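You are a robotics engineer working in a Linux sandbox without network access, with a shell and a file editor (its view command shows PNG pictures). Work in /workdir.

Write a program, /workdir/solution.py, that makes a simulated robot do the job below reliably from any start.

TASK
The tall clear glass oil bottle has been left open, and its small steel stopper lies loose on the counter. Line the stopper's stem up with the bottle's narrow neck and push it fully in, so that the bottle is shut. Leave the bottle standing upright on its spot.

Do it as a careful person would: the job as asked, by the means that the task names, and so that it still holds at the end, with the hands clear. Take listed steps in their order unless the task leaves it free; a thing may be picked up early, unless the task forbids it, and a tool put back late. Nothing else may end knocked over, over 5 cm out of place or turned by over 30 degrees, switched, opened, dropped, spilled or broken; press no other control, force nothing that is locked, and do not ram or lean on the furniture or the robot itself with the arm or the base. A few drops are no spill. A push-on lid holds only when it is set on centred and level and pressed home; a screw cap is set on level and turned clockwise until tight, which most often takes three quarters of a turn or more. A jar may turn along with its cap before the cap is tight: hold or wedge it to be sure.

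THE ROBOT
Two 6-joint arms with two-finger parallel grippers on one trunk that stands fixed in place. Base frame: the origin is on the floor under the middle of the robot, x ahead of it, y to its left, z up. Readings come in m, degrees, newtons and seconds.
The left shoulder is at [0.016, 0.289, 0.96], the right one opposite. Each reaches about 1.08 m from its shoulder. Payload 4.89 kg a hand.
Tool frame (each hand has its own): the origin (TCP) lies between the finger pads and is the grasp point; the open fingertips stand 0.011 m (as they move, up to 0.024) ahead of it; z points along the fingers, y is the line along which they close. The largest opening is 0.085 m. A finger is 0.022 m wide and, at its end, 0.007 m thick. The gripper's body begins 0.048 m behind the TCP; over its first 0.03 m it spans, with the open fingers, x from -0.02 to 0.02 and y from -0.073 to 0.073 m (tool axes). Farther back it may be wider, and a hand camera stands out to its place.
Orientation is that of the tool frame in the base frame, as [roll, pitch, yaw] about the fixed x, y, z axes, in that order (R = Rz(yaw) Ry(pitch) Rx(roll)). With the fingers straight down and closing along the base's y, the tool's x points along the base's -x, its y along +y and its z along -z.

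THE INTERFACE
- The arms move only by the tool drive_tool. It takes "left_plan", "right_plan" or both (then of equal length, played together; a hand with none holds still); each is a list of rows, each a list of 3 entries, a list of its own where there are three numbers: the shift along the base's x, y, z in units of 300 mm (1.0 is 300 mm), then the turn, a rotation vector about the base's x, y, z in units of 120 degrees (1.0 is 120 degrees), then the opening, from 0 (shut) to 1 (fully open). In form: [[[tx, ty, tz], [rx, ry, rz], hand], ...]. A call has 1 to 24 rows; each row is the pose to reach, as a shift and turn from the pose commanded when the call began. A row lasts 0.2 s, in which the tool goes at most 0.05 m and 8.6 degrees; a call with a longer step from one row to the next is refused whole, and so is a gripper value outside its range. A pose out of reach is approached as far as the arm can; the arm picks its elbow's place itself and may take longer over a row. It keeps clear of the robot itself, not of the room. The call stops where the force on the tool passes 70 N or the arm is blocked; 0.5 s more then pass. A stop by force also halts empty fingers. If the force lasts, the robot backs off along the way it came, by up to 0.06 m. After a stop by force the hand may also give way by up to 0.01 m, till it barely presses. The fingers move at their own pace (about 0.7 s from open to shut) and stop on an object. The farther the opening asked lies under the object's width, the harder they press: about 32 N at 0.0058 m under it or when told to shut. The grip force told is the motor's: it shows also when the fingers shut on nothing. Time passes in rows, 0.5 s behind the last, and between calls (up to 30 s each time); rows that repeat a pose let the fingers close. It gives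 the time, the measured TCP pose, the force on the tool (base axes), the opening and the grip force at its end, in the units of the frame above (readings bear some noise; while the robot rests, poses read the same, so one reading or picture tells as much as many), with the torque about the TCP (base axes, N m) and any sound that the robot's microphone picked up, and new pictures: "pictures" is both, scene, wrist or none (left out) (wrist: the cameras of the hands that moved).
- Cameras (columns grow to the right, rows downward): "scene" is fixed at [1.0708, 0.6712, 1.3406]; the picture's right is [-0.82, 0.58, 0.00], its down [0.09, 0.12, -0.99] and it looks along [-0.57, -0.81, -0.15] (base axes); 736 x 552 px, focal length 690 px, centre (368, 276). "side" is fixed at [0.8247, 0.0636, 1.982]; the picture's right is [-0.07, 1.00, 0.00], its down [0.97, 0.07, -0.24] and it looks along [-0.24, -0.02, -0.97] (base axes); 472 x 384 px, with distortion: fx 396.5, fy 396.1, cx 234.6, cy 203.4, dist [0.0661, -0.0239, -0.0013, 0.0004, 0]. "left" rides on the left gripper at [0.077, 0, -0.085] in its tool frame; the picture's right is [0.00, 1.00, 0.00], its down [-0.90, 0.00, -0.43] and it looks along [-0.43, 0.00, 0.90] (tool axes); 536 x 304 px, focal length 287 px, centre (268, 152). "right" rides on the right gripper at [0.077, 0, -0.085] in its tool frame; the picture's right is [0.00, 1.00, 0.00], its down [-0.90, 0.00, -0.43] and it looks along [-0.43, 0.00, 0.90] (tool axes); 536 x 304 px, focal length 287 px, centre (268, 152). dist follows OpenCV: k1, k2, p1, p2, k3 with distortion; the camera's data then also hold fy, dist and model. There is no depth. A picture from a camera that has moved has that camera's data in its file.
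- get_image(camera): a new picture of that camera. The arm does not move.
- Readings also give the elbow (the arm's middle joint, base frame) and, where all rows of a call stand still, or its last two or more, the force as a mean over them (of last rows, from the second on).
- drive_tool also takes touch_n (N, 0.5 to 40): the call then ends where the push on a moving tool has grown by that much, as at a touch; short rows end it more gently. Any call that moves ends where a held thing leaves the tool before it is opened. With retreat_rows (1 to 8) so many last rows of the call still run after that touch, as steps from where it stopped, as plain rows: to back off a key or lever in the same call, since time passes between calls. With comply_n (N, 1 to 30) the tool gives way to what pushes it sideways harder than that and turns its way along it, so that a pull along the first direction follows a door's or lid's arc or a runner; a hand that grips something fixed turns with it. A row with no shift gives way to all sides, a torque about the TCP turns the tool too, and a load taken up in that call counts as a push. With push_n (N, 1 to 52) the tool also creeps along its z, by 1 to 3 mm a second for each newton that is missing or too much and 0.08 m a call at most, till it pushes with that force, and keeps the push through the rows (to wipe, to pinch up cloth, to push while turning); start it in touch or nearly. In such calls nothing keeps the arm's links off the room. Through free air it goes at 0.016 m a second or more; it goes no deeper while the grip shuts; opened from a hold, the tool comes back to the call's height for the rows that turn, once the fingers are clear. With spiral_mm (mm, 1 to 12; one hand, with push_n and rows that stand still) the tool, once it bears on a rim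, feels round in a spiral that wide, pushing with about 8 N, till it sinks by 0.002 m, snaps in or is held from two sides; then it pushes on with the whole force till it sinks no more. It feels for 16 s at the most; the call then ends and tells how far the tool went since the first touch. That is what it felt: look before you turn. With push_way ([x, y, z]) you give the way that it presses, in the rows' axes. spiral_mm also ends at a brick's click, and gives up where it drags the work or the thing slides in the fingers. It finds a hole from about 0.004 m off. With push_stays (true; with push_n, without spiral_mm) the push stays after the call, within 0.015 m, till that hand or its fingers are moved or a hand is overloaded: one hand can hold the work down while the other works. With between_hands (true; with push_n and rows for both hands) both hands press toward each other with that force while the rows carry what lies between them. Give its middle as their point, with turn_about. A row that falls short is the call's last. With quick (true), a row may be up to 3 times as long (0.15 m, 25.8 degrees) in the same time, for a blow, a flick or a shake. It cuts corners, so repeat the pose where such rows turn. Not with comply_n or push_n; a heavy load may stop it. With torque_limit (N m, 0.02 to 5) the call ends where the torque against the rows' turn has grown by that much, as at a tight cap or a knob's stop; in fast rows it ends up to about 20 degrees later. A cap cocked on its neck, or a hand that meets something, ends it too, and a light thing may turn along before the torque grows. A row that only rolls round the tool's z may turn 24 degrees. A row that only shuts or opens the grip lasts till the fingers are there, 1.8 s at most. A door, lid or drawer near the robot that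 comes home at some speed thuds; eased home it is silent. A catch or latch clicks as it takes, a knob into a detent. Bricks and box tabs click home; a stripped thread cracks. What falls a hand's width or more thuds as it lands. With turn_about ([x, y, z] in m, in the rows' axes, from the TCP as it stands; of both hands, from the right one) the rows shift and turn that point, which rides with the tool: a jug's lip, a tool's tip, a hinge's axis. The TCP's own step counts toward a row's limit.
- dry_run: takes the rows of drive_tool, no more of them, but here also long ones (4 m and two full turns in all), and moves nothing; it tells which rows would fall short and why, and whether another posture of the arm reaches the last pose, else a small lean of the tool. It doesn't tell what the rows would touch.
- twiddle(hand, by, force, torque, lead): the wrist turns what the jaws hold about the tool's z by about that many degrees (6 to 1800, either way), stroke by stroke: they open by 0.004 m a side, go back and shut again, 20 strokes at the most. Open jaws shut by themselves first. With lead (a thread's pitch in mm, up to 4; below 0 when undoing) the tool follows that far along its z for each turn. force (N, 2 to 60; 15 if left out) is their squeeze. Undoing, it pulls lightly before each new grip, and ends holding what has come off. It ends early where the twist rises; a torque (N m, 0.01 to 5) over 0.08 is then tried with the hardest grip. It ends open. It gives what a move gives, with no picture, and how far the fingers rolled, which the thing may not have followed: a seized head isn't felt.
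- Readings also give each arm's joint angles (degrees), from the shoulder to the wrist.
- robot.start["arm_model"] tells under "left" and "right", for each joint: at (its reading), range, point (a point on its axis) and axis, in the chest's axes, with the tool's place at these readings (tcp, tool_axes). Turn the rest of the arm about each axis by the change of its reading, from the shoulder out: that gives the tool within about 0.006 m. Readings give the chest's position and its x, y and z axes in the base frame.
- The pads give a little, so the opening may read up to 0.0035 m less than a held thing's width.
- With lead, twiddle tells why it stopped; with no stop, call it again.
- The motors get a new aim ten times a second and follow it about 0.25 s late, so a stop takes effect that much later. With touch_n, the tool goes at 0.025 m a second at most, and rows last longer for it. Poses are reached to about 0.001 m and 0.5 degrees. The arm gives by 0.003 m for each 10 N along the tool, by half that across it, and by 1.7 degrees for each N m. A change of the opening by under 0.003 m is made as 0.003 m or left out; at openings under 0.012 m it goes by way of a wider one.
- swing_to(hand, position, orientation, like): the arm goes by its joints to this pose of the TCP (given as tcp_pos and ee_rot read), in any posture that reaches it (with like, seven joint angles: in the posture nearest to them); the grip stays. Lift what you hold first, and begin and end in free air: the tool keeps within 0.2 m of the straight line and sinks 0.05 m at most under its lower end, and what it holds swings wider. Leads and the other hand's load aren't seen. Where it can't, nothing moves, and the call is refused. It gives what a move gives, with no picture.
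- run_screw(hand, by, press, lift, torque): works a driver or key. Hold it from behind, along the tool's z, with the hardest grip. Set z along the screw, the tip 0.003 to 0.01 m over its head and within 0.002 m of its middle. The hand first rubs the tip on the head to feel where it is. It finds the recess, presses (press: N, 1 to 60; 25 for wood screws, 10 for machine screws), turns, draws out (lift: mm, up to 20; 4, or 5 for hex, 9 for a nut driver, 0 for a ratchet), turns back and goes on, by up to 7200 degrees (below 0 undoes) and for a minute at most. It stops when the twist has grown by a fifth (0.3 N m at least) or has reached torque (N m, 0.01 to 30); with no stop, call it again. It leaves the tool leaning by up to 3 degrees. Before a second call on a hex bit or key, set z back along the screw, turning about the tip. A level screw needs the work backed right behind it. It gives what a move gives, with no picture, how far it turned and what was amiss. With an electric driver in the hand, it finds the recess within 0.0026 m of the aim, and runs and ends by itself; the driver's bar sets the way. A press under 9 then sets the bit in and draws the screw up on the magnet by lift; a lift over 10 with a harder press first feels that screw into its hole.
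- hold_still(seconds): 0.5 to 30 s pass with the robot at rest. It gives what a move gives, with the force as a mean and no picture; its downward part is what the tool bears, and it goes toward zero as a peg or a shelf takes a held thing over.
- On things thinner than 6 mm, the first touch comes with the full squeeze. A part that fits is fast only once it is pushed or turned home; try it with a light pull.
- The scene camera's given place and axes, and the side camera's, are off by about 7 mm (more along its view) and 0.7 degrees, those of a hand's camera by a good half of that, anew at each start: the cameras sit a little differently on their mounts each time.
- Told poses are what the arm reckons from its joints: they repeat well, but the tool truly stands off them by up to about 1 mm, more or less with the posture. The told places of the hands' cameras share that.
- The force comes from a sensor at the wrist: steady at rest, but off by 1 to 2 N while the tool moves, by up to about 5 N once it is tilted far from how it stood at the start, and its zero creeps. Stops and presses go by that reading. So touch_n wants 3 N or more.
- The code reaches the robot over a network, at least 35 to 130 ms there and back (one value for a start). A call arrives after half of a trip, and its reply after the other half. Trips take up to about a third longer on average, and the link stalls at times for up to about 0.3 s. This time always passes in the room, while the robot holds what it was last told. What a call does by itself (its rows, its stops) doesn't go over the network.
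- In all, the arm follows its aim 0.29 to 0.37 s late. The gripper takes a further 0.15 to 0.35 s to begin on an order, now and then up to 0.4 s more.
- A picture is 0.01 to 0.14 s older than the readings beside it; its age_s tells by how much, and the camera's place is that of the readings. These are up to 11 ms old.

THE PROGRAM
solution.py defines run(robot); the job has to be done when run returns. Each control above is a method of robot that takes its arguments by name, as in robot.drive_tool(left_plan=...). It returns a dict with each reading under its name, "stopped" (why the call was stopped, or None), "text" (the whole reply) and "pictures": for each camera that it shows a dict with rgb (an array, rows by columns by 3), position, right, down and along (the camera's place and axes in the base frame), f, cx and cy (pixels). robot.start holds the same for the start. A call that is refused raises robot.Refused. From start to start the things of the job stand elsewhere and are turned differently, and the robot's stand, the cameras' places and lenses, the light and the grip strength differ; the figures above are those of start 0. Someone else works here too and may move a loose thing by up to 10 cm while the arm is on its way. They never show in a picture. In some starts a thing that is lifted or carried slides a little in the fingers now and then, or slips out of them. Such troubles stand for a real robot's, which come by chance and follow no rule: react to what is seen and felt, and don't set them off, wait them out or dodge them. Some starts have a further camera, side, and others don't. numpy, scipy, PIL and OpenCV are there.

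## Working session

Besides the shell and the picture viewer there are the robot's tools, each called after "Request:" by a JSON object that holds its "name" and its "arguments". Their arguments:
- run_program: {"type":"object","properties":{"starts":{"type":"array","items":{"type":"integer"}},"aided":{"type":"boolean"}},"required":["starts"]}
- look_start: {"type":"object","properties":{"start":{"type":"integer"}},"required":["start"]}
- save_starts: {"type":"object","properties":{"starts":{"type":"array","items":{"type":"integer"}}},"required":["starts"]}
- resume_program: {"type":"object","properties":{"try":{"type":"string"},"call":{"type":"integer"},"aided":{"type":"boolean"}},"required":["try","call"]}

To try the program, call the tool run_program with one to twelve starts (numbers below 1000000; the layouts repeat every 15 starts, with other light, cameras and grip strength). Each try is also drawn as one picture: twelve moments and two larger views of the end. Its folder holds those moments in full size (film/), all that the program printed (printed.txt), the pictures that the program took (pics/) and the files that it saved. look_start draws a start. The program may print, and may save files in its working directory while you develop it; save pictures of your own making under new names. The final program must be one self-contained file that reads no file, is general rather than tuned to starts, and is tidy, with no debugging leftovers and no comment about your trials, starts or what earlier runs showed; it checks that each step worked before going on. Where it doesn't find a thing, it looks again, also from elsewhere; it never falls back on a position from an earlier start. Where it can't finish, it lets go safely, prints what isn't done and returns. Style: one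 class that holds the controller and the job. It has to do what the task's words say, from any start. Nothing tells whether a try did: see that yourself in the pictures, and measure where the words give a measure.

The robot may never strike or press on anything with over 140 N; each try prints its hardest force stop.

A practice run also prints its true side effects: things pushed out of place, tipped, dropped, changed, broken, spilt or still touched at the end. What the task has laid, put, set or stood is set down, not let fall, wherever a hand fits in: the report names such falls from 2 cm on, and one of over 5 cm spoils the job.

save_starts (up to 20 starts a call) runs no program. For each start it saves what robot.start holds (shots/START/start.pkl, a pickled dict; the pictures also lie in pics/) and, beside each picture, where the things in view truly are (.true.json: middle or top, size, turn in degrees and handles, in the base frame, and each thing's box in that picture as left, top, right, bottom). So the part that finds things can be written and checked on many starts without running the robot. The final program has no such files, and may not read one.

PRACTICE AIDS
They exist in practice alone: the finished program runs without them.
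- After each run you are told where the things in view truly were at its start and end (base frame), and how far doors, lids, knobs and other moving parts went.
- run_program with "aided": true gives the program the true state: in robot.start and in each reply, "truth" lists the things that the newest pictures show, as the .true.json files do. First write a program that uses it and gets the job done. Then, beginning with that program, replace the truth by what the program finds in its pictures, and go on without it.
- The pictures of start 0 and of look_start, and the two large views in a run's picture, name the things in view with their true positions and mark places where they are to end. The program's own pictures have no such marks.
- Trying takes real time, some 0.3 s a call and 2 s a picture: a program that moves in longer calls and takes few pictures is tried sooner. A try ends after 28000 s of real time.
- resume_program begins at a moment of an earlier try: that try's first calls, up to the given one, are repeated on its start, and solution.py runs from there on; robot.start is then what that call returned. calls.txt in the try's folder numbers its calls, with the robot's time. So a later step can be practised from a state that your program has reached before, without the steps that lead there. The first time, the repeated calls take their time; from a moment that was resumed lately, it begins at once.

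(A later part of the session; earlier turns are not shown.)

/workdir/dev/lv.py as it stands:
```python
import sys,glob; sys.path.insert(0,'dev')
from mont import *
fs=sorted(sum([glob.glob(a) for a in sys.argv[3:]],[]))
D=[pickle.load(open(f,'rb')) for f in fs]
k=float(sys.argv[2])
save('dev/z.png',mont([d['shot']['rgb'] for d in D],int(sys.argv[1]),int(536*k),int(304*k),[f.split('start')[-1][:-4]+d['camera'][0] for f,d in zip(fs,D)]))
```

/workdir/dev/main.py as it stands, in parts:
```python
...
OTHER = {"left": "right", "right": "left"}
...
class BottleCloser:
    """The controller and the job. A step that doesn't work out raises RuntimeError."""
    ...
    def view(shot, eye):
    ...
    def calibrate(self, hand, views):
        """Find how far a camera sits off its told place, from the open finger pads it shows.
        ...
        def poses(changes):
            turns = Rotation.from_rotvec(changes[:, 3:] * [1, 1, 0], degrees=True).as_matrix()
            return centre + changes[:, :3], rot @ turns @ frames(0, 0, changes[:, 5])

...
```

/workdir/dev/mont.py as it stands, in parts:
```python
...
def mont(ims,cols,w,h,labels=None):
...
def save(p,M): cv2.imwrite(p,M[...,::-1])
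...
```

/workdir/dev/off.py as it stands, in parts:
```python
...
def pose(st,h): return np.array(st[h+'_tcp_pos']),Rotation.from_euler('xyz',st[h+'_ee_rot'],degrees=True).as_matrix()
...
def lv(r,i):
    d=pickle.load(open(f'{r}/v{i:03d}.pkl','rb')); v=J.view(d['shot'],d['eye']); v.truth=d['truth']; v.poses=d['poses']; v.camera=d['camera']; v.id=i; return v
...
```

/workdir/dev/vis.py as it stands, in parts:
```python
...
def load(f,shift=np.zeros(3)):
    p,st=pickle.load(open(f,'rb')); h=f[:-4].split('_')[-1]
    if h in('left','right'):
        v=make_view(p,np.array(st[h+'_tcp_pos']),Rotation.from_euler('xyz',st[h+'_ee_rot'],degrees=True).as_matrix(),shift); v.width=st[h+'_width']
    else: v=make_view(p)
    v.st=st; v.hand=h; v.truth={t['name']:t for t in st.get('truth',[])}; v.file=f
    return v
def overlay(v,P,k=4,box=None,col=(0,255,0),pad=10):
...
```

```bash
cd /workdir; cat > dev/z.py <<'E'
from off import *
x, inner, outer, front, rear = 0.0106, 0.0429, 0.04965, 0.0083, -0.02615
lines = [((x, inner, rear), (x, inner, front), 14), ((x, outer, rear), (x, outer, front), 8),
         ((x, inner, front), (x, outer, front), 5), ((x, inner, rear), (x, outer, rear), 6),
         ((-0.0112, inner, -0.018), (-0.0112, inner, 0.007), 6), ((-0.0072, inner, 0.0111), (0.0076, inner, 0.0111), 5)]
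P=np.concatenate([np.linspace(a, b, count + 2)[1:-1] for a, b, count in lines]); P=np.vstack([P,P*[1,-1,1]])
ims=[]
for s in range(16,28):
    r=f'runs/015_start{s}'; st=pickle.load(open(r+'/start.pkl','rb'))
    class F: start=st
    K=BottleCloser(F); out=[]
    for i,h in enumerate(OTHER):
        v=lv(r,i); sc=K.calibrate(h,[(v,v.poses[h])]); e=K.lens[h].error.copy()
        v0=K.view(st['pictures'][h],np.array(st['pictures'][h]['position'])); sc0=K.calibrate(h,[(v0,K.pose(h))]); e0=K.lens[h].error.copy()
        out.append(f'{h} {e*1e3} {sc:.2f} start {e0*1e3} {sc0:.2f}')
        if s in (16,20) and h=='left':
            tcp,rot=v.poses[h]; ims.append(overlay(v,tcp+P@rot.T,1500,[100,170,440,304]))
    print(s,' | '.join(out))
save('dev/z.png',mont(ims,1,1360,536))
E
python3 dev/z.py; grep -n "def overlay" -A14 dev/vis.py
```

```text
16 left [ 1.23 -3.06  3.28] 1.25 start [ 1.24 -3.14  3.07] 1.51 | right [  8.17   2.03 -13.55] 1.31 start [  8.21   1.78 -12.44] 1.42
17 left [-3.62  6.89  1.64] 1.18 start [-3.97  6.49  1.77] 1.50 | right [1.09 4.37 0.6 ] 1.34 start [0.45 3.73 0.95] 1.52
18 left [-2.92  1.67  8.97] 1.40 start [-2.77  1.54  8.03] 1.66 | right [-3.69 -2.14  0.79] 1.54 start [-3.63 -2.51  1.82] 1.51
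19 left [ 1.13 -0.72  4.6 ] 1.11 start [ 0.85 -1.09  4.85] 1.62 | right [ 4.03 -2.23 -2.56] 1.39 start [ 3.67 -2.9  -1.89] 1.45
20 left [-2.01  2.37  6.28] 1.20 start [-1.42  3.15  6.59] 1.43 | right [ 0.49  0.94 -4.54] 1.49 start [ 1.57  0.16 -3.63] 1.61
21 left [ 2.21 -5.02 -0.02] 1.35 start [ 1.59 -4.53  0.85] 1.69 | right [-4.07  0.26 -4.  ] 1.53 start [-3.96  0.52 -3.81] 1.52
22 left [-1.88 -1.23  6.07] 1.30 start [-1.74 -0.69  6.39] 1.59 | right [ 2.06  1.36 -1.23] 1.31 start [ 1.89  1.53 -0.23] 1.46
23 left [ 6.24 -1.87 -8.2 ] 1.24 start [ 6.33 -1.15 -8.33] 1.46 | right [-0.77  1.06  0.59] 1.34 start [-0.06  0.82  0.92] 1.56
24 left [ 1.09 -0.37  5.04] 1.30 start [1.55 0.75 6.26] 1.58 | right [-7.54  0.43  0.46] 1.67 start [-6.82  0.43  0.3 ] 1.62
25 left [-2.93  1.12  5.69] 1.43 start [-3.76  2.12  6.6 ] 1.83 | right [ 0.44  0.12 -7.05] 1.67 start [ 0.87  0.62 -6.98] 1.74
26 left [3.32 0.12 0.74] 1.15 start [2.67 0.78 1.66] 1.61 | right [ 5.05  4.23 -3.1 ] 1.45 start [ 4.87  4.52 -3.35] 1.53
27 left [-1.37  5.77  1.03] 1.13 start [-1.8   5.76  1.35] 1.56 | right [ 5.23  4.07 -0.91] 1.28 start [ 5.19  4.4  -1.16] 1.45
62:def overlay(v,P,k=4,box=None,col=(0,255,0),pad=10):
63-    uv=project(v,P).reshape(-1,2)
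64-    if box is None:
65-        c=(uv.min(0)+uv.max(0))/2; r=min((uv.max(0)-uv.min(0)).max()/2+pad,300); c=np.clip(c,0,v.rgb.shape[1::-1]); box=[int(c[0]-r),int(c[1]-r),int(c[0]+r),int(c[1]+r)]
66-    im=cv2.copyMakeBorder(v.rgb,400,400,400,400,0)[max(box[1]+400,0):box[3]+400,max(box[0]+400,0):box[2]+400]
67-    if k>20: k=k/im.shape[0]
68-    im=cv2.resize(im,None,fx=k,fy=k,interpolation=cv2.INTER_CUBIC)
69-    for p in (uv-box[:2]+0.5)*k: cv2.circle(im,(int(p[0]),int(p[1])),1,col,-1)
70-    return im
71-RUNS=sorted(glob.glob('runs/00[67]_*'))
72-def get(r,pat):
73-    C=pickle.load(open('dev/calib.pkl','rb'))
74-    return [load(f,C.get((r,f[:-4].split('_')[-1]),np.zeros(3))) for f in sorted(glob.glob(f'{r}/{pat}.pkl'))]
75-# ---- stopper
76-G=dict(r=14.7,h=20.5,knee=21.5,bend=8.4,top=41.5,rs=2.85)
```

View /workdir/dev/z.png

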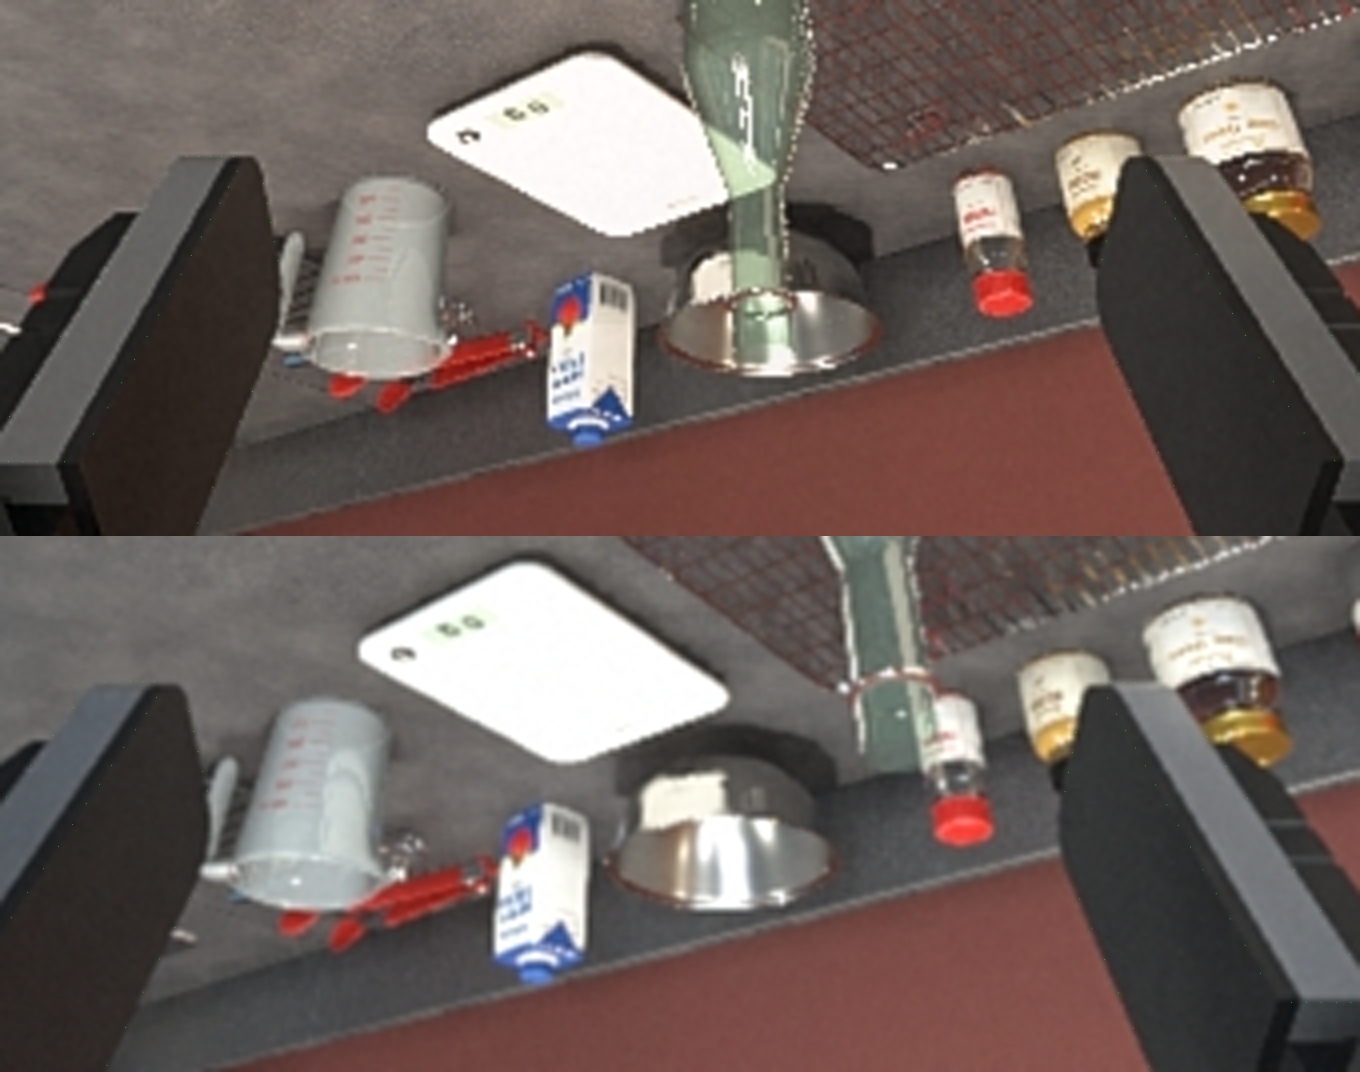

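```bash
cd /workdir; python3 - <<'E'
import json,glob
for s in (0,1):
    seen={}
    for f in glob.glob(f'shots/{s}/pics/*.true.json'):
        d=json.load(open(f)); d=d if isinstance(d,list) else d.get('things',d)
        for t in d: seen[t['name']]=t
    for n,t in seen.items(): print(s,n,{k:v for k,v in t.items() if k not in('name','box')})
E
python3 dev/lv.py 2 1.5 'runs/015_start16/v00[01].pkl' 'runs/015_start20/v00[01].pkl'
```

```text
0 glass oil bottle {'centre': [0.887, 0.124, 1.048], 'size': [0.062, 0.062, 0.268], 'yaw': 52.0, 'tilt': 0, 'foot_top_z': [0.914, 1.182]}
1 glass oil bottle {'centre': [0.95, 0.02, 1.048], 'size': [0.062, 0.062, 0.268], 'yaw': -42.0, 'tilt': 0, 'foot_top_z': [0.914, 1.182]}
```

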